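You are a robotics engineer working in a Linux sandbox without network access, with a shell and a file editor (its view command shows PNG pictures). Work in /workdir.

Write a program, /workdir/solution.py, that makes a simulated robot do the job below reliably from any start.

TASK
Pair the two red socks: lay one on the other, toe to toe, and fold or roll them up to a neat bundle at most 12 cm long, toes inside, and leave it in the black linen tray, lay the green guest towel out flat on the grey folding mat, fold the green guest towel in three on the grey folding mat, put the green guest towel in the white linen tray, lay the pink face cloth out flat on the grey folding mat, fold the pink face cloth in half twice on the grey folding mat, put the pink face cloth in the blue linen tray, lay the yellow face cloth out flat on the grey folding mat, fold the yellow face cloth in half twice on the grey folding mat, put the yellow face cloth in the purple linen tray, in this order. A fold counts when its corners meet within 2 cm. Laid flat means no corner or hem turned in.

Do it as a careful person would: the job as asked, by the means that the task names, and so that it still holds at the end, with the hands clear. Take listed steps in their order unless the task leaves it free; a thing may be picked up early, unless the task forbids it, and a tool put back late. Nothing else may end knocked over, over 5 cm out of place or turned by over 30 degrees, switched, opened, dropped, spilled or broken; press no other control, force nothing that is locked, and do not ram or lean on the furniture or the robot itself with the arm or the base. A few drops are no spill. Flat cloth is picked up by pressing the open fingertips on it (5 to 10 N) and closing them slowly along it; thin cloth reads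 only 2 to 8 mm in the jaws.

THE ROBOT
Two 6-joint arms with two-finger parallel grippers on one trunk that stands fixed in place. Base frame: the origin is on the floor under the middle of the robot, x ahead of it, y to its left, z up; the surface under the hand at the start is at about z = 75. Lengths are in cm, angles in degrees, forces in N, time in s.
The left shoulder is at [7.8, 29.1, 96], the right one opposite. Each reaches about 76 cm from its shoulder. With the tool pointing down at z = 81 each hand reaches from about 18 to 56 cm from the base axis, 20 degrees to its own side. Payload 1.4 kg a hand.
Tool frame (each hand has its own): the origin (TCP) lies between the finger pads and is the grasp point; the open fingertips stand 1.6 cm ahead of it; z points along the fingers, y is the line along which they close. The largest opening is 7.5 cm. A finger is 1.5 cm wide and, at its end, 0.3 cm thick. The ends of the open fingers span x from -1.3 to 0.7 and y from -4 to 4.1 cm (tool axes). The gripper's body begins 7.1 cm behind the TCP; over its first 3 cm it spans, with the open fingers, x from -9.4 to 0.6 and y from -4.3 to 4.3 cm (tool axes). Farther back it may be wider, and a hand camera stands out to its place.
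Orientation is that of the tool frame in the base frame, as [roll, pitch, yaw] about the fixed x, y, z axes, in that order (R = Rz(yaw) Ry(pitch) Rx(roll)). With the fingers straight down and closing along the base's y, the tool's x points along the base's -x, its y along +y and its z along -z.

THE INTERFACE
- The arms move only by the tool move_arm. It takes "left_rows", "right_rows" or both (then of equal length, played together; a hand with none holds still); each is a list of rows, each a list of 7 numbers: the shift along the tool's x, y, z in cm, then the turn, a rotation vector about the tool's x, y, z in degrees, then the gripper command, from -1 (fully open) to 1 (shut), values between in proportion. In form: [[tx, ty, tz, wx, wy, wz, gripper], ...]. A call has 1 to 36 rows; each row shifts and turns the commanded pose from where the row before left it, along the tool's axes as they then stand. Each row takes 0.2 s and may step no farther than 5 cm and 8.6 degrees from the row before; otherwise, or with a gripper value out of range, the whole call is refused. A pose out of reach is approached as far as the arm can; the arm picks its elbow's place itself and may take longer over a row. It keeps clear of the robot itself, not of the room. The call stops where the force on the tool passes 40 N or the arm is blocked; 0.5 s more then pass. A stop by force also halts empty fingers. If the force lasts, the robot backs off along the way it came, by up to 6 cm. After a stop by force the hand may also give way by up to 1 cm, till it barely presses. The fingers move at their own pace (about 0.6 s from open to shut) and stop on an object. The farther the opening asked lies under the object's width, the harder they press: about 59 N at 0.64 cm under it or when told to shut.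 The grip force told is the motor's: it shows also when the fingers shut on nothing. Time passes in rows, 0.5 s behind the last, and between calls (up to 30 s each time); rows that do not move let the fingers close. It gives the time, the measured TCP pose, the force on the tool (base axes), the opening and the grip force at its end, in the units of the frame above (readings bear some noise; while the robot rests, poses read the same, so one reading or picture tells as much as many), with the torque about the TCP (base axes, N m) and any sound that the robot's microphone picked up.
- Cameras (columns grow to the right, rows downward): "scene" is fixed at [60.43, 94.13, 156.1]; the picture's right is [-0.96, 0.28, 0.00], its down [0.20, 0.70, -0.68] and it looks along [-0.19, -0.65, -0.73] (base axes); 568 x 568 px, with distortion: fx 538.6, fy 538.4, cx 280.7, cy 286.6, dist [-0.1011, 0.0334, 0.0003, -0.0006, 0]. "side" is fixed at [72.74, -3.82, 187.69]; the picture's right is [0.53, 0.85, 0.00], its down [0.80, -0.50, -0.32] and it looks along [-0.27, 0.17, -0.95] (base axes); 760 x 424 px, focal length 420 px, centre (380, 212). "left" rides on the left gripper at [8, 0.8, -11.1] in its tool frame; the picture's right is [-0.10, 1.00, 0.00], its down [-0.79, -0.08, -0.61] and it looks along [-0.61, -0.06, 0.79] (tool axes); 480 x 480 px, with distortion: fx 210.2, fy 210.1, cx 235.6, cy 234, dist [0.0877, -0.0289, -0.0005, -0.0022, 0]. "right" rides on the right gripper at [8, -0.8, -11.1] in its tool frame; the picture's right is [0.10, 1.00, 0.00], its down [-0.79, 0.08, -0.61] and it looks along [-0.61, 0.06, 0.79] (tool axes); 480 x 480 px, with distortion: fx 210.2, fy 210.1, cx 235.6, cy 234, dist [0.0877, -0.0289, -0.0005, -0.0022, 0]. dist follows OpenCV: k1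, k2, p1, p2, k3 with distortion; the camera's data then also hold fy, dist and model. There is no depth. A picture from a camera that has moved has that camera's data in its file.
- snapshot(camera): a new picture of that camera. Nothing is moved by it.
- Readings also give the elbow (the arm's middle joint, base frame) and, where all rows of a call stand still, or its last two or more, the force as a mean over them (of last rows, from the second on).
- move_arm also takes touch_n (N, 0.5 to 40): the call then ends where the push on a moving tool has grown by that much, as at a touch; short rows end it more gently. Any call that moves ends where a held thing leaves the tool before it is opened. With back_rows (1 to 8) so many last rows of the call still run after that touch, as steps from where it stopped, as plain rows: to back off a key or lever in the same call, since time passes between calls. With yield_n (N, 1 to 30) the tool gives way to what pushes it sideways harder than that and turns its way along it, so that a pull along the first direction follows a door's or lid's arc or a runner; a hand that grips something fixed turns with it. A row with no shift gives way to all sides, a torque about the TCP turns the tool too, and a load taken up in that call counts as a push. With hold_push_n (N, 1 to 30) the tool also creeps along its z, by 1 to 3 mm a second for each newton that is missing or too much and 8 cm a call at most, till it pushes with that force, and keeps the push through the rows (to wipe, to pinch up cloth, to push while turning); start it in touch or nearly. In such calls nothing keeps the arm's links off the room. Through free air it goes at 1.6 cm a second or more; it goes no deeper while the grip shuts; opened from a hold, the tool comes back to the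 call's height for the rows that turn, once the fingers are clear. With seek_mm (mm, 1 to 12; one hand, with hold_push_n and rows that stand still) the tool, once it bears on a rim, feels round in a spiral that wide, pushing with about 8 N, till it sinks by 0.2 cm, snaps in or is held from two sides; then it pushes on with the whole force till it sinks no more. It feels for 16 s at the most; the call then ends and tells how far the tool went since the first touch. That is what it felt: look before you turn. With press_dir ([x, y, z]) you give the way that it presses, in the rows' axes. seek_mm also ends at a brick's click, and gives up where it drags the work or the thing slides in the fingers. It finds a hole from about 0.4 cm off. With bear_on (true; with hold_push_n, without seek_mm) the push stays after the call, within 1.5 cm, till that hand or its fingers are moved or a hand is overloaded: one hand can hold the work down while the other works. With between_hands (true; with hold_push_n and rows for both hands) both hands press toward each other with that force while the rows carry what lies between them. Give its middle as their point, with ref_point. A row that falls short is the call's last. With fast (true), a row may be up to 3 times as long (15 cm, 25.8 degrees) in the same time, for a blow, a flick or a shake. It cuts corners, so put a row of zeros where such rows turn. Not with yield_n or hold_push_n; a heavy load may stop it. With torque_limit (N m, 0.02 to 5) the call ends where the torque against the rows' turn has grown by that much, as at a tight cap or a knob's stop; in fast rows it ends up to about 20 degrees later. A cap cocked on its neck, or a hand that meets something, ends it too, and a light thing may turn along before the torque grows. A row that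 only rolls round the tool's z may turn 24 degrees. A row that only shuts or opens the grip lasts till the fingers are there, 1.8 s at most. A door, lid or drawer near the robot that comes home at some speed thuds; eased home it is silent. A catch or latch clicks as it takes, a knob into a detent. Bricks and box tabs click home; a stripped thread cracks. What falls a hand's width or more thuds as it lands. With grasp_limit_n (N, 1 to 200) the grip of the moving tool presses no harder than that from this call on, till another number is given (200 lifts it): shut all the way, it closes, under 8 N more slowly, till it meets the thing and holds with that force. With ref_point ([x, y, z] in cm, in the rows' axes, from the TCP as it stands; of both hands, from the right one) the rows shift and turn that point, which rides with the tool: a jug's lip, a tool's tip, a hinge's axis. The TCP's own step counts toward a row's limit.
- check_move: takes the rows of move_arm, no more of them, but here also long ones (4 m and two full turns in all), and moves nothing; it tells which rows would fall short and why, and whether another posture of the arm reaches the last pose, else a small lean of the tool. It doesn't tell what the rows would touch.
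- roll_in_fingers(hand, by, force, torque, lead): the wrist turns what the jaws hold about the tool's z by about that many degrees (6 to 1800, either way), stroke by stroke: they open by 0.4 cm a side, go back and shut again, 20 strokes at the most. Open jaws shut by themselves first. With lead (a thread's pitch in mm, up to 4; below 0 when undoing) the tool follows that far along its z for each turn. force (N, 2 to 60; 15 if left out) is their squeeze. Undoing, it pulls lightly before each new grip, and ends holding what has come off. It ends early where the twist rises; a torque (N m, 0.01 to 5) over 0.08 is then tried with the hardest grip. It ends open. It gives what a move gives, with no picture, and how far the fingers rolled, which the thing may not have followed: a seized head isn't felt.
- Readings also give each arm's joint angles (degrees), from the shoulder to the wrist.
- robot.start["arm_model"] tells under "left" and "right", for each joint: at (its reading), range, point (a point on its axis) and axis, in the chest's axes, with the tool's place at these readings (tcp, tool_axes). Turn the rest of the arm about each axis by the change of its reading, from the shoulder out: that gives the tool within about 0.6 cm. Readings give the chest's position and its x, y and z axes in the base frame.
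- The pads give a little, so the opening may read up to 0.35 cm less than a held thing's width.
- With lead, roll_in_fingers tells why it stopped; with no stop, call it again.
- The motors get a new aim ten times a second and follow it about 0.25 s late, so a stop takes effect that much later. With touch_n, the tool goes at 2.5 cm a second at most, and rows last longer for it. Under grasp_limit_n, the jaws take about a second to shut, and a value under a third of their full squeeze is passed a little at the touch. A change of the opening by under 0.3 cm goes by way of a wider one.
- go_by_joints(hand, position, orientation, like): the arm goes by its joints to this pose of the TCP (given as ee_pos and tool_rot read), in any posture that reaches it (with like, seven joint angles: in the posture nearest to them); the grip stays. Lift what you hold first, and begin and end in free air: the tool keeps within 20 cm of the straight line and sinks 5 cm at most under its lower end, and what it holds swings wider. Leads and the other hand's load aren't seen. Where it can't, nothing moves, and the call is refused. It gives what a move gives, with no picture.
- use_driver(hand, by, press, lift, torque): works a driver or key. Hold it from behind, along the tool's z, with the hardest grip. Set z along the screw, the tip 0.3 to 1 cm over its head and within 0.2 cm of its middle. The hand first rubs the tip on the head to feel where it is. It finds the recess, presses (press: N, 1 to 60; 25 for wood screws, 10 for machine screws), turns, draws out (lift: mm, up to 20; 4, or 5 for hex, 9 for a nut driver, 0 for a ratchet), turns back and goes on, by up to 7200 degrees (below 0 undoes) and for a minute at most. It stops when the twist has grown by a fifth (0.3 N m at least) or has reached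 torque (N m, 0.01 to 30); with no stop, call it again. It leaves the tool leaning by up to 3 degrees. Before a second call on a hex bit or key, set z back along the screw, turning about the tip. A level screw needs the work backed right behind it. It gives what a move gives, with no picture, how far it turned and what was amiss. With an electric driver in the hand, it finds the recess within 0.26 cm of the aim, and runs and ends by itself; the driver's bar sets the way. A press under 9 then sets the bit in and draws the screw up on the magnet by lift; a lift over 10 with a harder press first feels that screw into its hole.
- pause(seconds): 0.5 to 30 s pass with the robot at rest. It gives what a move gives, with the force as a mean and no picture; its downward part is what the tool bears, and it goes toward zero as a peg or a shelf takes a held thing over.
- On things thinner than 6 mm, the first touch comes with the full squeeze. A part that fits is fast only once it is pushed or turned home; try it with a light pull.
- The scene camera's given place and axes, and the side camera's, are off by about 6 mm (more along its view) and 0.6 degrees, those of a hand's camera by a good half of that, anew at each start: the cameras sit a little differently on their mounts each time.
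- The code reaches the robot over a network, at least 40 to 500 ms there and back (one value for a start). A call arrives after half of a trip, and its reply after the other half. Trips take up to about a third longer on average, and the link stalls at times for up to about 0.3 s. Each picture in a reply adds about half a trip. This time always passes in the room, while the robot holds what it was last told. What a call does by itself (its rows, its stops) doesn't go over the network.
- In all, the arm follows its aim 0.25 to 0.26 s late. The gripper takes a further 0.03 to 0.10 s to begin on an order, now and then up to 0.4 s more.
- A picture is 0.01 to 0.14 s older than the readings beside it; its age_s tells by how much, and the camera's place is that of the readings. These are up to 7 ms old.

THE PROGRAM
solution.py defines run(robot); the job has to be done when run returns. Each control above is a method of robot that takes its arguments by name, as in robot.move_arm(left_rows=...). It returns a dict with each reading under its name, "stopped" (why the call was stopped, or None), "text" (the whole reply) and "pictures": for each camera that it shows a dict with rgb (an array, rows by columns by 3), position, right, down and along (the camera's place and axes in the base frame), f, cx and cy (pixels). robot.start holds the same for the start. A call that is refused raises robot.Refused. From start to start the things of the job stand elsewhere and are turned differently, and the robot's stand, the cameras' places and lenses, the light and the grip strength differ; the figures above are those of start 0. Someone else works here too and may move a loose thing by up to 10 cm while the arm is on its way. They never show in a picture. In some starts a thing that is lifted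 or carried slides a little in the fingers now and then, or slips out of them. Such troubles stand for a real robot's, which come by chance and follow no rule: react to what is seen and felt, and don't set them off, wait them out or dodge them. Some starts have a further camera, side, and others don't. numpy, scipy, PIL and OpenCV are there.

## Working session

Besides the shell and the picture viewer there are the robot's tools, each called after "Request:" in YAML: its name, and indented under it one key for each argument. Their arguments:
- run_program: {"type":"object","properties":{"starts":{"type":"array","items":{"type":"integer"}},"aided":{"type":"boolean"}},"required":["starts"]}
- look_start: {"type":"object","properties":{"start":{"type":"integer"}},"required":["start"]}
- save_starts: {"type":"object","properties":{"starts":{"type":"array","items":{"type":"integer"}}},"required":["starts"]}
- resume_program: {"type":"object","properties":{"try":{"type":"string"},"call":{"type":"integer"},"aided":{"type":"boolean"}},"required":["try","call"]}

Start 0 reads:
time_s: 0.0
left_ee_pos: [29.14, 16.21, 99.47]
left_tool_rot: [-179.8, -0.1, 179.8]
left_contact_force: [0.1, -0.5, -0.7]
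left_wrist_torque: [0.01, 0.0, 0.0]
left_finger_gap: 7.51
left_gripper_force: 0.1
left_joint angles: [26.5, 7.9, 0.0, 92.8, 79.3, 89.8, 26.3]
left_elbow: [10.86, 27.55, 122.08]
right_ee_pos: [26.12, -8.08, 99.48]
right_tool_rot: [180.0, 0.1, -179.9]
right_contact_force: [0.4, 0.1, 1.0]
right_wrist_torque: [0.0, 0.02, -0.01]
right_finger_gap: 7.51
right_gripper_force: 0.1
right_joint angles: [41.8, 12.5, 0.0, 87.3, 80.1, 90.1, 41.7]
right_elbow: [11.75, -24.54, 122.06]
chest position: [-0.01, -0.01, 96.0]
chest axes: [[1.0, 0.0, 0.0], [0.0, 1.0, 0.0], [0.0, 0.0, 1.0]]
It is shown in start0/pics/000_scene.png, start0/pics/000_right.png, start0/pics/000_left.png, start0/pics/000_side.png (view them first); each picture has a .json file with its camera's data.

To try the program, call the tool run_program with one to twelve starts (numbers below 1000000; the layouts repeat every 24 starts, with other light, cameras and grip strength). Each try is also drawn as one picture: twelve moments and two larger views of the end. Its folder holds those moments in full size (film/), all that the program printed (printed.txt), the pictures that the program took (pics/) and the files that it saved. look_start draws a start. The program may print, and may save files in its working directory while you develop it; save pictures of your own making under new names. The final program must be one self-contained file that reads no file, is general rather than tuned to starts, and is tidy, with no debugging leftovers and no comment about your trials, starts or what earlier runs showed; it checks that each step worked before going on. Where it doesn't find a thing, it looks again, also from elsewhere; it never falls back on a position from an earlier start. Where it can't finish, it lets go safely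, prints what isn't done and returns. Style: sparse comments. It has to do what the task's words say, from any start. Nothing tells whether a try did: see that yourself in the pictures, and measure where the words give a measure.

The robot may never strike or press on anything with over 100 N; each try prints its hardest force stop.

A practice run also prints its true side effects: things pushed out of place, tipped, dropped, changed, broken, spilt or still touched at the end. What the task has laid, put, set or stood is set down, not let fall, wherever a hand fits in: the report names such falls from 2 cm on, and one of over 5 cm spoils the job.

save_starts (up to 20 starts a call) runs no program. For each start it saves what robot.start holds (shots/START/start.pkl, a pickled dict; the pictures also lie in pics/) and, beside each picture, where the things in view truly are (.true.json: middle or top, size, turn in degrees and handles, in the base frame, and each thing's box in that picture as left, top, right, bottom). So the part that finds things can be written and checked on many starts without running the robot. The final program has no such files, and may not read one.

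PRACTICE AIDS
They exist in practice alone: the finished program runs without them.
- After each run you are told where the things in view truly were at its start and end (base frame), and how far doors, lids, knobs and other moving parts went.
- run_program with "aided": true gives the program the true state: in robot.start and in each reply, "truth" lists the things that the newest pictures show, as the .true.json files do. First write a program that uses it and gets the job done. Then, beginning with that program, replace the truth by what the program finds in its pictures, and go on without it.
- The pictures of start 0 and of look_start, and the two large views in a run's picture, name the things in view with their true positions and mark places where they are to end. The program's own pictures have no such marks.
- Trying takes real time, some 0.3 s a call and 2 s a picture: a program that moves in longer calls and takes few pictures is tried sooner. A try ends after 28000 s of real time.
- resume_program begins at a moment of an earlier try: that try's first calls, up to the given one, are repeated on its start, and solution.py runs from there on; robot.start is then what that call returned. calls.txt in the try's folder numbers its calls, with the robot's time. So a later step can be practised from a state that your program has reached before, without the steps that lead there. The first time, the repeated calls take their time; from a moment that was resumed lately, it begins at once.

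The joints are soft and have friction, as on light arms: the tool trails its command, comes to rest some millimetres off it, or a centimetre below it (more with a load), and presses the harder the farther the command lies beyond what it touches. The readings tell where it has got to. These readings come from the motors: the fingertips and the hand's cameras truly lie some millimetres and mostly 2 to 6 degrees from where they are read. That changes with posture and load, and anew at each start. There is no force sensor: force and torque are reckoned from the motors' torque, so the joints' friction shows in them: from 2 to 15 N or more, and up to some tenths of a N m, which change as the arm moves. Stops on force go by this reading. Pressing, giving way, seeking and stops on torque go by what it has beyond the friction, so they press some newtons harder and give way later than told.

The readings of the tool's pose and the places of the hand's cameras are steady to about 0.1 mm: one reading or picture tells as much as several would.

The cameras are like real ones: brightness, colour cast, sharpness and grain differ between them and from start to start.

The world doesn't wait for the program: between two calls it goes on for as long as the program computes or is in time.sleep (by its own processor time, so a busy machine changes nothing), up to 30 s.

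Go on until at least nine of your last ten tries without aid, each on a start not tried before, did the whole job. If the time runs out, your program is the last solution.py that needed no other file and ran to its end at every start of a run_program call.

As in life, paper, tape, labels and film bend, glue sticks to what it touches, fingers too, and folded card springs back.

```bash
cd /workdir; ls -laR . | head -60; nproc; free -g; python3 -c "import sys,numpy,scipy,cv2,PIL;print(sys.version,numpy.__version__,scipy.__version__,cv2.__version__)"; pip list 2>/dev/null
```

```text
.:
total 16
drwxr-xr-x  4 agent agent 4096 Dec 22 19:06 .
drwxr-xr-x 22 root  root  4096 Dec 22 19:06 ..
drwxr-xr-x  2 agent agent 4096 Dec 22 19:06 pics
drwxr-xr-x  3 agent agent 4096 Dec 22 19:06 start0

./pics:
total 8
drwxr-xr-x 2 agent agent 4096 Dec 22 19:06 .
drwxr-xr-x 4 agent agent 4096 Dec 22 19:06 ..

./start0:
total 12
drwxr-xr-x 3 agent agent 4096 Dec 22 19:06 .
drwxr-xr-x 4 agent agent 4096 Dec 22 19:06 ..
drwxr-xr-x 2 agent agent 4096 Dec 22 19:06 pics

./start0/pics:
total 1400
drwxr-xr-x 2 agent agent   4096 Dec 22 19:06 .
drwxr-xr-x 3 agent agent   4096 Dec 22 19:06 ..
-rw-r--r-- 1 agent agent    278 Jan  1  1970 000_left.json
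-rw-r--r-- 1 agent agent 257211 Jan  1  1970 000_left.png
-rw-r--r-- 1 agent agent    273 Jan  1  1970 000_right.json
-rw-r--r-- 1 agent agent 274021 Jan  1  1970 000_right.png
-rw-r--r-- 1 agent agent    273 Jan  1  1970 000_scene.json
-rw-r--r-- 1 agent agent 402013 Jan  1  1970 000_scene.png
-rw-r--r-- 1 agent agent    194 Jan  1  1970 000_side.json
-rw-r--r-- 1 agent agent 466993 Jan  1  1970 000_side.png
2
               total        used        free      shared  buff/cache   available
Mem:               3           0           3           0           0           3
Swap:              0           0           0
3.13.15 (main, Aug  5 2026, 12:25:43) [GCC 15.3.0] 2.3.5 1.16.1 4.12.0
```

View /workdir/start0/pics/000_scene.png

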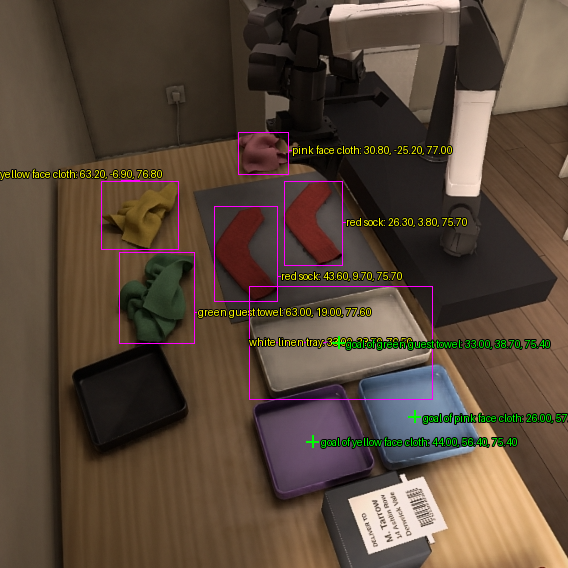

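View /workdir/start0/pics/000_side.png

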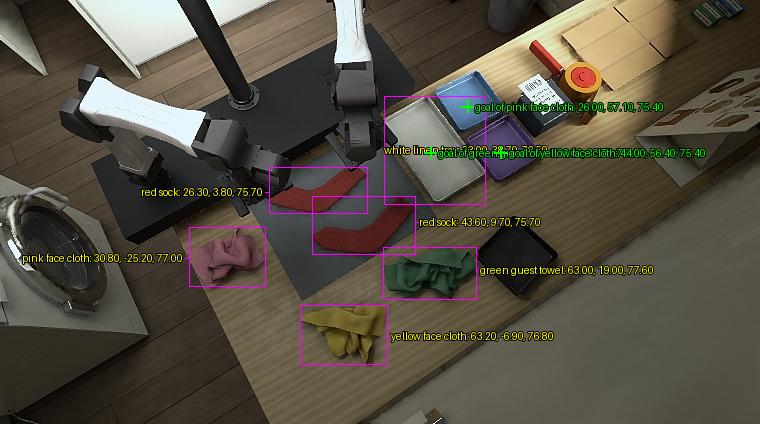

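View /workdir/start0/pics/000_left.png

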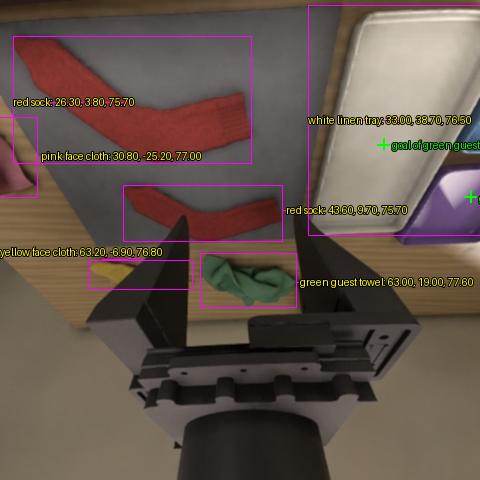

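View /workdir/start0/pics/000_right.png

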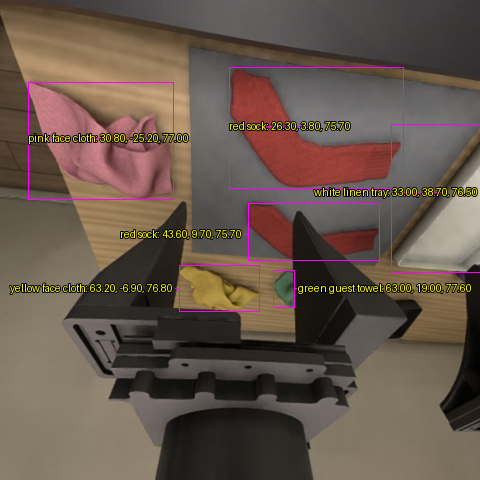

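Request:
save_starts:
  starts: [0,1,2,3,4,5,6,7,8,9,10,11,12,13,14,15,16,17,18,19]

```text
shots/0: start.pkl, pics/000_scene.true.json, pics/000_right.true.json, pics/000_left.true.json, pics/000_side.true.json
shots/1: start.pkl, pics/000_scene.true.json, pics/000_right.true.json, pics/000_left.true.json, pics/000_side.true.json
shots/2: start.pkl, pics/000_scene.true.json, pics/000_right.true.json, pics/000_left.true.json, pics/000_side.true.json
shots/3: start.pkl, pics/000_scene.true.json, pics/000_right.true.json, pics/000_left.true.json, pics/000_side.true.json
shots/4: start.pkl, pics/000_scene.true.json, pics/000_right.true.json, pics/000_left.true.json, pics/000_side.true.json
shots/5: start.pkl, pics/000_scene.true.json, pics/000_right.true.json, pics/000_left.true.json, pics/000_side.true.json
shots/6: start.pkl, pics/000_scene.true.json, pics/000_right.true.json, pics/000_left.true.json, pics/000_side.true.json
shots/7: start.pkl, pics/000_scene.true.json, pics/000_right.true.json, pics/000_left.true.json, pics/000_side.true.json
shots/8: start.pkl, pics/000_scene.true.json, pics/000_right.true.json, pics/000_left.true.json, pics/000_side.true.json
shots/9: start.pkl, pics/000_scene.true.json, pics/000_right.true.json, pics/000_left.true.json, pics/000_side.true.json
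shots/10: start.pkl, pics/000_scene.true.json, pics/000_right.true.json, pics/000_left.true.json, pics/000_side.true.json
shots/11: start.pkl, pics/000_scene.true.json, pics/000_right.true.json, pics/000_left.true.json, pics/000_side.true.json
shots/12: start.pkl, pics/000_scene.true.json, pics/000_right.true.json, pics/000_left.true.json, pics/000_side.true.json
shots/13: start.pkl, pics/000_scene.true.json, pics/000_right.true.json, pics/000_left.true.json, pics/000_side.true.json
shots/14: start.pkl, pics/000_scene.true.json, pics/000_right.true.json, pics/000_left.true.json, pics/000_side.true.json
shots/15: start.pkl, pics/000_scene.true.json, pics/000_right.true.json, pics/000_left.true.json, pics/000_side.true.json
shots/16: start.pkl, pics/000_scene.true.json, pics/000_right.true.json, pics/000_left.true.json, pics/000_side.true.json
shots/17: start.pkl, pics/000_scene.true.json, pics/000_right.true.json, pics/000_left.true.json, pics/000_side.true.json
shots/18: start.pkl, pics/000_scene.true.json, pics/000_right.true.json, pics/000_left.true.json, pics/000_side.true.json
shots/19: start.pkl, pics/000_scene.true.json, pics/000_right.true.json, pics/000_left.true.json, pics/000_side.true.json
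```

```bash
cd /workdir; cat start0/pics/*.json
```

```text
{"position": [21.17, 17.02, 110.58], "right": [0.1005, 0.9949, -0.0036], "down": [0.7868, -0.0773, 0.6123], "along": [0.6089, -0.0642, -0.7906], "f": 210.2, "cx": 235.6, "cy": 234.0, "fy": 210.1, "dist": [0.0877, -0.0289, -0.0005, -0.0022, 0], "model": "radial", "age_s": 0.114}{"position": [18.12, -8.91, 110.51], "right": [-0.0999, 0.995, -0.001], "down": [0.785, 0.0794, 0.6145], "along": [0.6115, 0.0606, -0.7889], "f": 210.2, "cx": 235.6, "cy": 234.0, "fy": 210.1, "dist": [0.0877, -0.0289, -0.0005, -0.0022, 0], "model": "radial", "age_s": 0.09}{"position": [60.43, 94.13, 156.1], "right": [-0.9602, 0.2795, 0.0], "down": [0.2044, 0.7023, -0.6819], "along": [-0.1906, -0.6547, -0.7315], "f": 538.6, "cx": 280.7, "cy": 286.6, "fy": 538.4, "dist": [-0.1011, 0.0334, 0.0003, -0.0006, 0], "model": "radial", "age_s": 0.11}{"position": [72.74, -3.82, 187.69], "right": [0.5301, 0.8479, 0.0], "down": [0.8041, -0.5027, -0.3173], "along": [-0.269, 0.1682, -0.9483], "f": 419.8, "cx": 380.0, "cy": 212.0, "age_s": 0.111}
```

Request:
save_starts:
  starts: [20,21,22,23,24,25,26,27,28,29,30,31,32,33,34,35,36,37,38,39]

```text
shots/20: start.pkl, pics/000_scene.true.json, pics/000_right.true.json, pics/000_left.true.json, pics/000_side.true.json
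shots/21: start.pkl, pics/000_scene.true.json, pics/000_right.true.json, pics/000_left.true.json, pics/000_side.true.json
shots/22: start.pkl, pics/000_scene.true.json, pics/000_right.true.json, pics/000_left.true.json, pics/000_side.true.json
shots/23: start.pkl, pics/000_scene.true.json, pics/000_right.true.json, pics/000_left.true.json, pics/000_side.true.json
shots/24: start.pkl, pics/000_scene.true.json, pics/000_right.true.json, pics/000_left.true.json, pics/000_side.true.json
shots/25: start.pkl, pics/000_scene.true.json, pics/000_right.true.json, pics/000_left.true.json, pics/000_side.true.json
shots/26: start.pkl, pics/000_scene.true.json, pics/000_right.true.json, pics/000_left.true.json, pics/000_side.true.json
shots/27: start.pkl, pics/000_scene.true.json, pics/000_right.true.json, pics/000_left.true.json, pics/000_side.true.json
shots/28: start.pkl, pics/000_scene.true.json, pics/000_right.true.json, pics/000_left.true.json, pics/000_side.true.json
shots/29: start.pkl, pics/000_scene.true.json, pics/000_right.true.json, pics/000_left.true.json, pics/000_side.true.json
shots/30: start.pkl, pics/000_scene.true.json, pics/000_right.true.json, pics/000_left.true.json, pics/000_side.true.json
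shots/31: start.pkl, pics/000_scene.true.json, pics/000_right.true.json, pics/000_left.true.json, pics/000_side.true.json
shots/32: start.pkl, pics/000_scene.true.json, pics/000_right.true.json, pics/000_left.true.json, pics/000_side.true.json
shots/33: start.pkl, pics/000_scene.true.json, pics/000_right.true.json, pics/000_left.true.json, pics/000_side.true.json
shots/34: start.pkl, pics/000_scene.true.json, pics/000_right.true.json, pics/000_left.true.json, pics/000_side.true.json
shots/35: start.pkl, pics/000_scene.true.json, pics/000_right.true.json, pics/000_left.true.json, pics/000_side.true.json
shots/36: start.pkl, pics/000_scene.true.json, pics/000_right.true.json, pics/000_left.true.json, pics/000_side.true.json
shots/37: start.pkl, pics/000_scene.true.json, pics/000_right.true.json, pics/000_left.true.json, pics/000_side.true.json
shots/38: start.pkl, pics/000_scene.true.json, pics/000_right.true.json, pics/000_left.true.json, pics/000_side.true.json
shots/39: start.pkl, pics/000_scene.true.json, pics/000_right.true.json, pics/000_left.true.json, pics/000_side.true.json
```

```bash
cd /workdir; ls shots shots/0 shots/0/pics; cat shots/0/pics/000_scene.true.json; echo; python3 -c "
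import pickle
d=pickle.load(open('shots/0/start.pkl','rb'))
for k,v in d.items():
    if k!='pictures': print(k,':',v)
for k,v in d['pictures'].items():
    print(k,{a:(b if a!='rgb' else b.shape) for a,b in v.items()})
"
```

```text
shots:
0
1
10
11
12
13
14
15
16
17
18
19
2
20
21
22
23
24
25
26
27
28
29
3
30
31
32
33
34
35
36
37
38
39
4
5
6
7
8
9

shots/0:
pics
start.pkl

shots/0/pics:
000_left.json
000_left.png
000_left.true.json
000_right.json
000_right.png
000_right.true.json
000_scene.json
000_scene.png
000_scene.true.json
000_side.json
000_side.png
000_side.true.json
{"time_s": 0.0, "things": [{"name": "linen sock", "top": [71.2, 40.1, 75.4], "size": [15.4, 15.4], "yaw": 102.0}, {"name": "red sock", "centre": [26.3, 3.8, 75.7], "corners": [[18.5, -8.4, 75.8], [23.2, -8.6, 75.9], [29.8, 18.6, 75.8], [24.3, 17.4, 76.0]], "top_z": 76.5, "own_corners": [[18.8, -8.7, 75.8], [32.4, 1.3, 75.8], [29.8, 18.6, 75.8], [24.3, 17.4, 76.0]], "lies_open": 1.0, "neck": [25.0, 1.2, 75.4], "box": [284, 181, 342, 265]}, {"name": "red sock", "centre": [43.6, 9.7, 75.7], "corners": [[37.3, -3.3, 75.8], [41.9, -3.0, 75.9], [45.6, 24.8, 75.8], [40.2, 23.1, 76.0]], "top_z": 76.5, "own_corners": [[37.6, -3.5, 75.8], [50.0, 7.9, 75.8], [45.6, 24.8, 75.8], [40.2, 23.1, 76.0]], "lies_open": 1.0, "neck": [42.7, 7.0, 75.4], "box": [214, 206, 277, 301]}, {"name": "green guest towel", "centre": [63.0, 19.0, 77.6], "corners": [[54.6, 8.6, 75.4], [60.7, 6.6, 75.6], [68.6, 28.4, 76.4], [64.1, 30.1, 76.1]], "top_z": 82.5, "own_corners": [[64.6, 26.9, 75.3], [71.3, 18.8, 75.7], [54.6, 8.6, 75.4], [66.5, 24.7, 80.6]], "lies_open": 0.22, "box": [119, 252, 194, 343]}, {"name": "grey folding mat", "top": [34.0, 7.2, 75.3], "size": [43.0, 34.0], "yaw": 90.0}, {"name": "linen towel", "top": [33.0, 38.7, 75.4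], "size": [16.6, 29.4], "yaw": -90.0}, {"name": "pink face cloth", "centre": [30.8, -25.2, 77.0], "corners": [[23.2, -33.8, 75.7], [33.9, -33.5, 76.4], [36.3, -17.5, 75.3], [24.7, -19.0, 76.2]], "top_z": 81.1, "own_corners": [[24.7, -19.0, 76.2], [28.1, -26.4, 75.3], [23.2, -33.8, 75.7], [28.0, -17.8, 75.8]], "lies_open": 0.31, "box": [238, 132, 288, 174]}, {"name": "linen pink", "top": [26.0, 57.1, 75.4], "size": [15.2, 15.2], "yaw": -94.0}, {"name": "yellow face cloth", "centre": [63.2, -6.9, 76.8], "corners": [[54.7, -15.9, 76.4], [55.5, -17.0, 77.1], [72.9, -8.3, 77.5], [63.8, 3.3, 75.5]], "top_z": 80.6, "own_corners": [[72.9, -8.3, 77.5], [67.7, -13.6, 75.3], [55.5, -17.0, 77.1], [69.3, -1.5, 75.3]], "lies_open": 0.31, "box": [101, 181, 178, 249]}, {"name": "linen yellow", "top": [44.0, 56.4, 75.4], "size": [15.2, 15.2], "yaw": -90.0}, {"name": "white linen tray", "centre": [33.0, 38.7, 76.5], "size": [17.2, 30.0, 3.0], "yaw": -90.0, "tilt": 0, "foot_top_z": [75.0, 78.0], "box": [249, 286, 432, 399]}]}
stopped : None
text : time_s: 0.0
left_ee_pos: [29.14, 16.21, 99.47]
left_tool_rot: [-179.8, -0.1, 179.8]
left_contact_force: [0.1, -0.5, -0.7]
left_wrist_torque: [0.01, 0.0, 0.0]
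left_finger_gap: 7.51
left_gripper_force: 0.1
left_joint angles: [26.5, 7.9, 0.0, 92.8, 79.3, 89.8, 26.3]
left_elbow: [10.86, 27.55, 122.08]
right_ee_pos: [26.12, -8.08, 99.48]
right_tool_rot: [180.0, 0.1, -179.9]
right_contact_force: [0.4, 0.1, 1.0]
right_wrist_torque: [0.0, 0.02, -0.01]
right_finger_gap: 7.51
right_gripper_force: 0.1
right_joint angles: [41.8, 12.5, 0.0, 87.3, 80.1, 90.1, 41.7]
right_elbow: [11.75, -24.54, 122.06]
chest position: [-0.01, -0.01, 96.0]
chest axes: [[1.0, 0.0, 0.0], [0.0, 1.0, 0.0], [0.0, 0.0, 1.0]]
time_s : 0.0
left_ee_pos : [29.14, 16.21, 99.47]
left_tool_rot : [-179.8, -0.1, 179.8]
left_contact_force : [0.1, -0.5, -0.7]
left_wrist_torque : [0.01, 0.0, 0.0]
left_finger_gap : 7.51
left_gripper_force : 0.1
left_joint angles : [26.5, 7.9, 0.0, 92.8, 79.3, 89.8, 26.3]
left_elbow : [10.86, 27.55, 122.08]
right_ee_pos : [26.12, -8.08, 99.48]
right_tool_rot : [180.0, 0.1, -179.9]
right_contact_force : [0.4, 0.1, 1.0]
right_wrist_torque : [0.0, 0.02, -0.01]
right_finger_gap : 7.51
right_gripper_force : 0.1
right_joint angles : [41.8, 12.5, 0.0, 87.3, 80.1, 90.1, 41.7]
right_elbow : [11.75, -24.54, 122.06]
chest position : [-0.01, -0.01, 96.0]
chest axes : [[1.0, 0.0, 0.0], [0.0, 1.0, 0.0], [0.0, 0.0, 1.0]]
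arm_model : {'left': {'at': [26.5, 7.88, 0.0, 92.83, 79.31, 89.78, 26.3], 'range': [[-148.0, 173.0], [-88.0, 118.0], [0.0, 0.0], [2.0, 175.0], [-88.0, 88.0], [2.0, 178.0], [-118.0, 118.0]], 'point': [[6.0, 30.0, -4.09], [7.79, 29.11, 0.0], [7.79, 29.11, 0.0], [11.03, 27.49, 26.15], [33.57, 16.25, 27.49], [37.11, 14.49, 20.09], [33.56, 16.25, 16.56]], 'axis': [[0.0, 0.0, -1.0], [0.4461, 0.895, 0.0], [0.0, 0.0, 0.0], [0.4461, 0.895, 0.0], [0.4461, 0.895, 0.0], [0.895, -0.4461, -0.0005], [0.0021, 0.0032, 1.0]], 'slides': [False, False, False, False, False, False, False], 'tcp': [29.14, 16.22, 3.47], 'tool_axes': [[-1.0, 0.0034, 0.0021], [0.0034, 1.0, -0.0032], [-0.0021, -0.0032, -1.0]]}, 'right': {'at': [41.82, 12.5, 0.0, 87.33, 80.13, 90.06, 41.7], 'range': [[-148.0, 173.0], [-88.0, 118.0], [0.0, 0.0], [2.0, 175.0], [-88.0, 88.0], [2.0, 178.0], [-118.0, 118.0]], 'point': [[6.0, -30.0, -4.09], [7.49, -28.66, 0.0], [7.49, -28.66, 0.0], [11.75, -24.86, 25.77], [30.5, -8.08, 27.51], [33.45, -5.44, 20.11], [30.51, -8.08, 16.58]], 'axis': [[0.0, 0.0, 1.0], [-0.6668, 0.7453, 0.0], [0.0, 0.0, 0.0], [-0.6668, 0.7453, 0.0], [-0.6668, 0.7453, 0.0], [-0.7453, -0.6668, -0.0008], [0.0013, -0.0002, -1.0]], 'slides': [False, False, False, False, False, False, False], 'tcp': [26.13, -8.09, 3.47], 'tool_axes': [[-1.0, -0.002, -0.0013], [-0.002, 1.0, -0.0002], [0.0013, -0.0002, -1.0]]}}
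scene {'position': array([ 60.43,  94.13, 156.1 ]), 'right': array([-0.9602,  0.2795,  0.    ]), 'down': array([ 0.2044,  0.7023, -0.6819]), 'along': array([-0.1906, -0.6547, -0.7315]), 'f': 538.6, 'cx': 280.7, 'cy': 286.6, 'fy': 538.4, 'dist': array([-0.1011,  0.0334,  0.0003, -0.0006,  0.    ]), 'model': 'radial', 'age_s': 0.11, 'rgb': (568, 568, 3)}
right {'position': array([ 18.12,  -8.91, 110.51]), 'right': array([-0.0999,  0.995 , -0.001 ]), 'down': array([0.785 , 0.0794, 0.6145]), 'along': array([ 0.6115,  0.0606, -0.7889]), 'f': 210.2, 'cx': 235.6, 'cy': 234.0, 'fy': 210.1, 'dist': array([ 0.0877, -0.0289, -0.0005, -0.0022,  0.    ]), 'model': 'radial', 'age_s': 0.09, 'rgb': (480, 480, 3)}
left {'position': array([ 21.17,  17.02, 110.58]), 'right': array([ 0.1005,  0.9949, -0.0036]), 'down': array([ 0.7868, -0.0773,  0.6123]), 'along': array([ 0.6089, -0.0642, -0.7906]), 'f': 210.2, 'cx': 235.6, 'cy': 234.0, 'fy': 210.1, 'dist': array([ 0.0877, -0.0289, -0.0005, -0.0022,  0.    ]), 'model': 'radial', 'age_s': 0.114, 'rgb': (480, 480, 3)}
side {'position': array([ 72.74,  -3.82, 187.69]), 'right': array([0.5301, 0.8479, 0.    ]), 'down': array([ 0.8041, -0.5027, -0.3173]), 'along': array([-0.269 ,  0.1682, -0.9483]), 'f': 419.8, 'cx': 380.0, 'cy': 212.0, 'age_s': 0.111, 'rgb': (424, 760, 3)}
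```

```bash
cd /workdir; mkdir -p tools view; cat > tools/sheet.py <<'E'
import pickle,cv2,numpy as np,sys
def load(s): return pickle.load(open(f'/workdir/shots/{s}/start.pkl','rb'))
def sheet(ims,cols,size=None):
    if size: ims=[cv2.resize(i,size,interpolation=cv2.INTER_AREA) for i in ims]
    h=max(i.shape[0] for i in ims);w=max(i.shape[1] for i in ims)
    rows=(len(ims)+cols-1)//cols
    o=np.zeros((rows*h,cols*w,3),np.uint8)
    for k,i in enumerate(ims):
        o[k//cols*h:k//cols*h+i.shape[0],k%cols*w:k%cols*w+i.shape[1]]=i
    return o
if __name__=='__main__':
    for a in (0,12):
        ims=[]
        for s in range(a,a+12):
            im=load(s)['pictures']['scene']['rgb'][:,:,::-1].copy()
            cv2.putText(im,str(s),(5,30),0,1,(255,255,255),2)
            ims.append(im)
        cv2.imwrite(f'/workdir/view/scene{a}.png',sheet(ims,4,(480,480)))
E
python3 tools/sheet.py; python3 -c "
import pickle,json,numpy as np
for s in range(40):
    d=pickle.load(open(f'shots/{s}/start.pkl','rb'))
    p=d['pictures']
    print(s,list(p),p['scene']['position'],p['scene']['f'],p['scene']['rgb'].shape,p['side']['position'] if 'side' in p else '',p['left']['f'],p['left']['rgb'].shape,d['left_ee_pos'],d['right_ee_pos'],d['chest position'])
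"
```

```text
0 ['scene', 'right', 'left', 'side'] [ 60.43  94.13 156.1 ] 538.6 (568, 568, 3) [ 72.74  -3.82 187.69] 210.2 (480, 480, 3) [29.14, 16.21, 99.47] [26.12, -8.08, 99.48] [-0.01, -0.01, 96.0]
1 ['scene', 'right', 'left', 'side'] [ 64.65  95.97 148.47] 504.1 (568, 568, 3) [ 67.01 -19.57 187.31] 210.2 (480, 480, 3) [29.47, 15.64, 99.45] [25.69, -9.22, 101.96] [0.0, -0.01, 96.02]
2 ['scene', 'right', 'left', 'side'] [ 62.14 -91.12 143.58] 507.3 (568, 568, 3) [ 63.89  17.83 185.69] 210.2 (480, 480, 3) [27.14, 2.06, 99.48] [26.84, -28.99, 99.42] [0.0, -0.01, 95.99]
3 ['scene', 'right', 'left', 'side'] [ 70.72 -83.95 150.5 ] 502.8 (568, 568, 3) [ 52.47  -8.31 191.58] 210.2 (480, 480, 3) [27.32, 0.45, 99.48] [33.87, -30.54, 99.47] [-0.0, 0.0, 95.99]
4 ['scene', 'right', 'left', 'side'] [ 62.8   70.49 162.91] 515.5 (568, 568, 3) [ 53.71   1.9  192.81] 210.2 (480, 480, 3) [25.86, 8.86, 99.46] [28.47, -17.43, 99.44] [0.01, -0.01, 96.01]
5 ['scene', 'right', 'left', 'side'] [ 72.42 -43.84 158.65] 485.5 (568, 568, 3) [ 65.53  59.63 185.33] 210.2 (480, 480, 3) [28.31, 27.53, 99.46] [27.45, 2.38, 99.36] [-0.01, -0.02, 95.99]
6 ['scene', 'right', 'left', 'side'] [ 71.21 -68.8  145.31] 480.7 (568, 568, 3) [ 70.2   -4.88 187.5 ] 210.2 (480, 480, 3) [29.46, 15.59, 99.45] [31.52, -11.19, 99.46] [0.01, 0.0, 96.0]
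7 ['scene', 'right', 'left', 'side'] [ 69.84  52.17 174.37] 470.0 (568, 568, 3) [ 49.16  27.78 225.42] 210.2 (480, 480, 3) [31.15, 12.08, 99.47] [30.49, -13.69, 99.46] [0.01, -0.0, 96.01]
8 ['scene', 'right', 'left', 'side'] [ 62.77 114.39 163.11] 684.5 (568, 568, 3) [ 49.87  10.11 192.14] 210.2 (480, 480, 3) [26.21, 7.84, 99.44] [29.41, -15.84, 99.45] [-0.0, 0.01, 95.98]
9 ['scene', 'right', 'left', 'side'] [ 48.8   73.6  159.33] 568.3 (568, 568, 3) [ 57.01  14.3  190.33] 210.2 (480, 480, 3) [26.23, 7.39, 99.46] [28.71, -17.03, 101.74] [-0.01, -0.01, 95.99]
10 ['scene', 'right', 'left', 'side'] [ 70.46  68.65 174.78] 496.4 (568, 568, 3) [ 68.4    6.56 192.25] 210.2 (480, 480, 3) [28.53, 17.52, 99.45] [26.33, -7.37, 99.48] [0.0, 0.01, 96.0]
11 ['scene', 'right', 'left', 'side'] [  63.55 -100.68  157.46] 664.7 (568, 568, 3) [ 56.23  12.55 192.1 ] 210.2 (480, 480, 3) [28.33, 17.53, 102.99] [26.71, -5.74, 99.46] [0.0, 0.0, 96.0]
12 ['scene', 'right', 'left', 'side'] [ 54.36 103.8  148.65] 497.7 (568, 568, 3) [ 71.83  36.33 187.63] 210.2 (480, 480, 3) [29.84, 25.86, 101.65] [27.33, -0.0, 99.46] [-0.01, 0.01, 96.0]
13 ['scene', 'right', 'left', 'side'] [ 71.29 -57.76 158.5 ] 483.9 (568, 568, 3) [ 51.98  20.22 192.72] 210.2 (480, 480, 3) [28.26, 17.89, 102.78] [26.19, -7.79, 99.47] [-0.0, 0.01, 96.0]
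14 ['scene', 'right', 'left', 'side'] [ 68.58  67.51 175.91] 495.4 (568, 568, 3) [ 68.24   6.33 191.73] 210.2 (480, 480, 3) [29.44, 15.81, 99.47] [31.03, -12.54, 99.43] [0.0, -0.0, 96.02]
15 ['scene', 'right', 'left', 'side'] [ 41.24 108.35 143.74] 522.3 (568, 568, 3) [ 58.61  36.53 191.35] 210.2 (480, 480, 3) [29.01, 26.57, 103.31] [27.15, -2.98, 99.46] [0.02, 0.01, 96.02]
16 ['scene', 'right', 'left', 'side'] [ 30.58 141.53 198.69] 684.5 (568, 568, 3) [ 68.57  30.07 184.43] 210.2 (480, 480, 3) [25.99, 8.3, 99.48] [29.84, -15.1, 101.7] [-0.01, 0.01, 96.01]
17 ['scene', 'right', 'left', 'side'] [ 67.26 -90.65 154.68] 473.9 (568, 568, 3) [ 72.42  13.24 220.13] 210.2 (480, 480, 3) [27.26, -1.73, 99.47] [31.23, -35.47, 99.42] [0.01, -0.0, 96.03]
18 ['scene', 'right', 'left', 'side'] [ 71.16 127.02 157.09] 684.5 (568, 568, 3) [ 57.99  36.4  188.58] 210.2 (480, 480, 3) [33.11, 21.42, 99.45] [25.81, -8.89, 99.44] [-0.0, -0.0, 96.0]
19 ['scene', 'right', 'left', 'side'] [ 61.52 111.28 144.27] 539.6 (568, 568, 3) [ 47.3   13.31 228.08] 210.2 (480, 480, 3) [32.73, 30.27, 99.5] [27.36, 0.58, 99.46] [0.01, -0.0, 96.0]
20 ['scene', 'right', 'left', 'side'] [ 63.12 112.05 196.42] 619.4 (568, 568, 3) [ 67.24  25.35 193.16] 210.2 (480, 480, 3) [31.05, 24.49, 99.42] [27.33, -0.47, 99.47] [-0.0, 0.0, 95.99]
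21 ['scene', 'right', 'left', 'side'] [ 61.    92.16 184.53] 684.5 (568, 568, 3) [ 55.49   7.81 192.02] 210.2 (480, 480, 3) [27.19, 0.89, 99.5] [29.83, -25.86, 99.44] [-0.01, -0.01, 96.0]
22 ['scene', 'right', 'left', 'side'] [ 19.59  92.24 162.34] 475.0 (568, 568, 3) [ 65.67  23.89 192.43] 210.2 (480, 480, 3) [32.45, 22.49, 99.45] [26.99, -4.09, 101.75] [-0.0, 0.0, 95.98]
23 ['scene', 'right', 'left', 'side'] [ 44.64 131.79 157.56] 684.5 (568, 568, 3) [ 69.4   21.31 189.9 ] 210.2 (480, 480, 3) [28.47, 17.46, 99.47] [25.93, -8.79, 99.47] [-0.0, -0.02, 96.0]
24 ['scene', 'right', 'left', 'side'] [ 68.19 -39.09 173.57] 475.1 (568, 568, 3) [ 51.09  16.94 194.08] 210.2 (480, 480, 3) [28.37, 17.45, 102.7] [27.09, -3.53, 99.48] [-0.0, 0.01, 95.99]
25 ['scene', 'right', 'left', 'side'] [ 64.62  80.74 166.39] 533.1 (568, 568, 3) [ 55.19 -17.54 190.28] 210.2 (480, 480, 3) [24.95, 11.04, 103.3] [30.71, -13.11, 99.47] [-0.0, -0.02, 95.98]
26 ['scene', 'right', 'left', 'side'] [ 38.19  74.64 147.36] 576.2 (568, 568, 3) [ 62.32 -30.68 223.53] 210.2 (480, 480, 3) [27.27, 0.39, 99.49] [30.3, -25.28, 99.46] [-0.01, -0.0, 95.99]
27 ['scene', 'right', 'left', 'side'] [ 63.96  49.4  169.78] 467.7 (568, 568, 3) [ 56.65  -4.57 226.27] 210.2 (480, 480, 3) [27.07, 4.04, 99.48] [26.97, -28.79, 99.43] [-0.01, -0.0, 96.02]
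28 ['scene', 'right', 'left', 'side'] [ 55.6  103.41 181.02] 684.5 (568, 568, 3) [ 59.31  31.21 187.38] 210.2 (480, 480, 3) [26.06, 8.15, 99.47] [29.91, -15.07, 99.48] [-0.0, -0.0, 96.0]
29 ['scene', 'right', 'left', 'side'] [ 67.86 117.79 190.35] 649.2 (568, 568, 3) [ 69.04  35.49 189.74] 210.2 (480, 480, 3) [26.72, 29.08, 99.44] [27.24, -2.01, 99.49] [0.01, 0.0, 96.01]
30 ['scene', 'right', 'left', 'side'] [ 68.12  85.6  154.62] 531.0 (568, 568, 3) [ 58.02  21.   226.68] 210.2 (480, 480, 3) [28.19, 18.0, 102.96] [26.39, -7.26, 99.43] [0.02, 0.0, 96.0]
31 ['scene', 'right', 'left', 'side'] [ 69.57  95.06 186.24] 684.5 (568, 568, 3) [ 54.3   -0.35 192.32] 210.2 (480, 480, 3) [26.29, 7.8, 99.47] [23.53, -14.24, 103.41] [0.0, 0.01, 96.01]
32 ['scene', 'right', 'left', 'side'] [ 60.54  60.53 170.95] 504.3 (568, 568, 3) [ 54.72  -7.9  191.59] 210.2 (480, 480, 3) [25.88, 8.94, 99.47] [33.01, -21.49, 99.47] [0.02, 0.01, 96.01]
33 ['scene', 'right', 'left', 'side'] [ 67.1   84.09 141.28] 507.8 (568, 568, 3) [ 53.95  -4.97 191.51] 210.2 (480, 480, 3) [26.21, 7.51, 99.48] [28.59, -17.24, 99.45] [0.0, -0.0, 95.99]
34 ['scene', 'right', 'left', 'side'] [ 69.17  69.8  174.43] 500.5 (568, 568, 3) [ 67.83 -17.16 187.94] 210.2 (480, 480, 3) [29.9, 15.04, 102.05] [31.36, -11.37, 99.47] [0.01, -0.01, 95.99]
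35 ['scene', 'right', 'left', 'side'] [  9.9   93.35 148.64] 486.8 (568, 568, 3) [ 66.98   8.46 189.7 ] 210.2 (480, 480, 3) [32.72, 22.11, 99.45] [26.62, -6.47, 99.46] [0.03, 0.0, 96.0]
36 ['scene', 'right', 'left', 'side'] [ 64.63  90.67 161.79] 512.8 (568, 568, 3) [ 68.87  32.45 225.21] 210.2 (480, 480, 3) [28.91, 26.93, 103.47] [27.36, -0.75, 99.47] [0.01, 0.01, 96.02]
37 ['scene', 'right', 'left', 'side'] [  6.73 121.5  166.91] 684.5 (568, 568, 3) [ 56.23  30.92 190.6 ] 210.2 (480, 480, 3) [32.84, 21.91, 99.46] [26.35, -7.24, 99.46] [-0.01, 0.0, 96.02]
38 ['scene', 'right', 'left', 'side'] [ 72.68  67.38 174.49] 481.3 (568, 568, 3) [ 58.19  13.89 229.64] 210.2 (480, 480, 3) [30.39, 14.06, 99.44] [31.18, -12.0, 99.49] [-0.0, 0.0, 95.99]
39 ['scene', 'right', 'left', 'side'] [ 66.08 104.82 144.19] 510.3 (568, 568, 3) [ 57.26  38.86 191.17] 210.2 (480, 480, 3) [28.2, 27.6, 103.34] [27.28, -1.27, 99.48] [-0.0, -0.0, 96.02]
```

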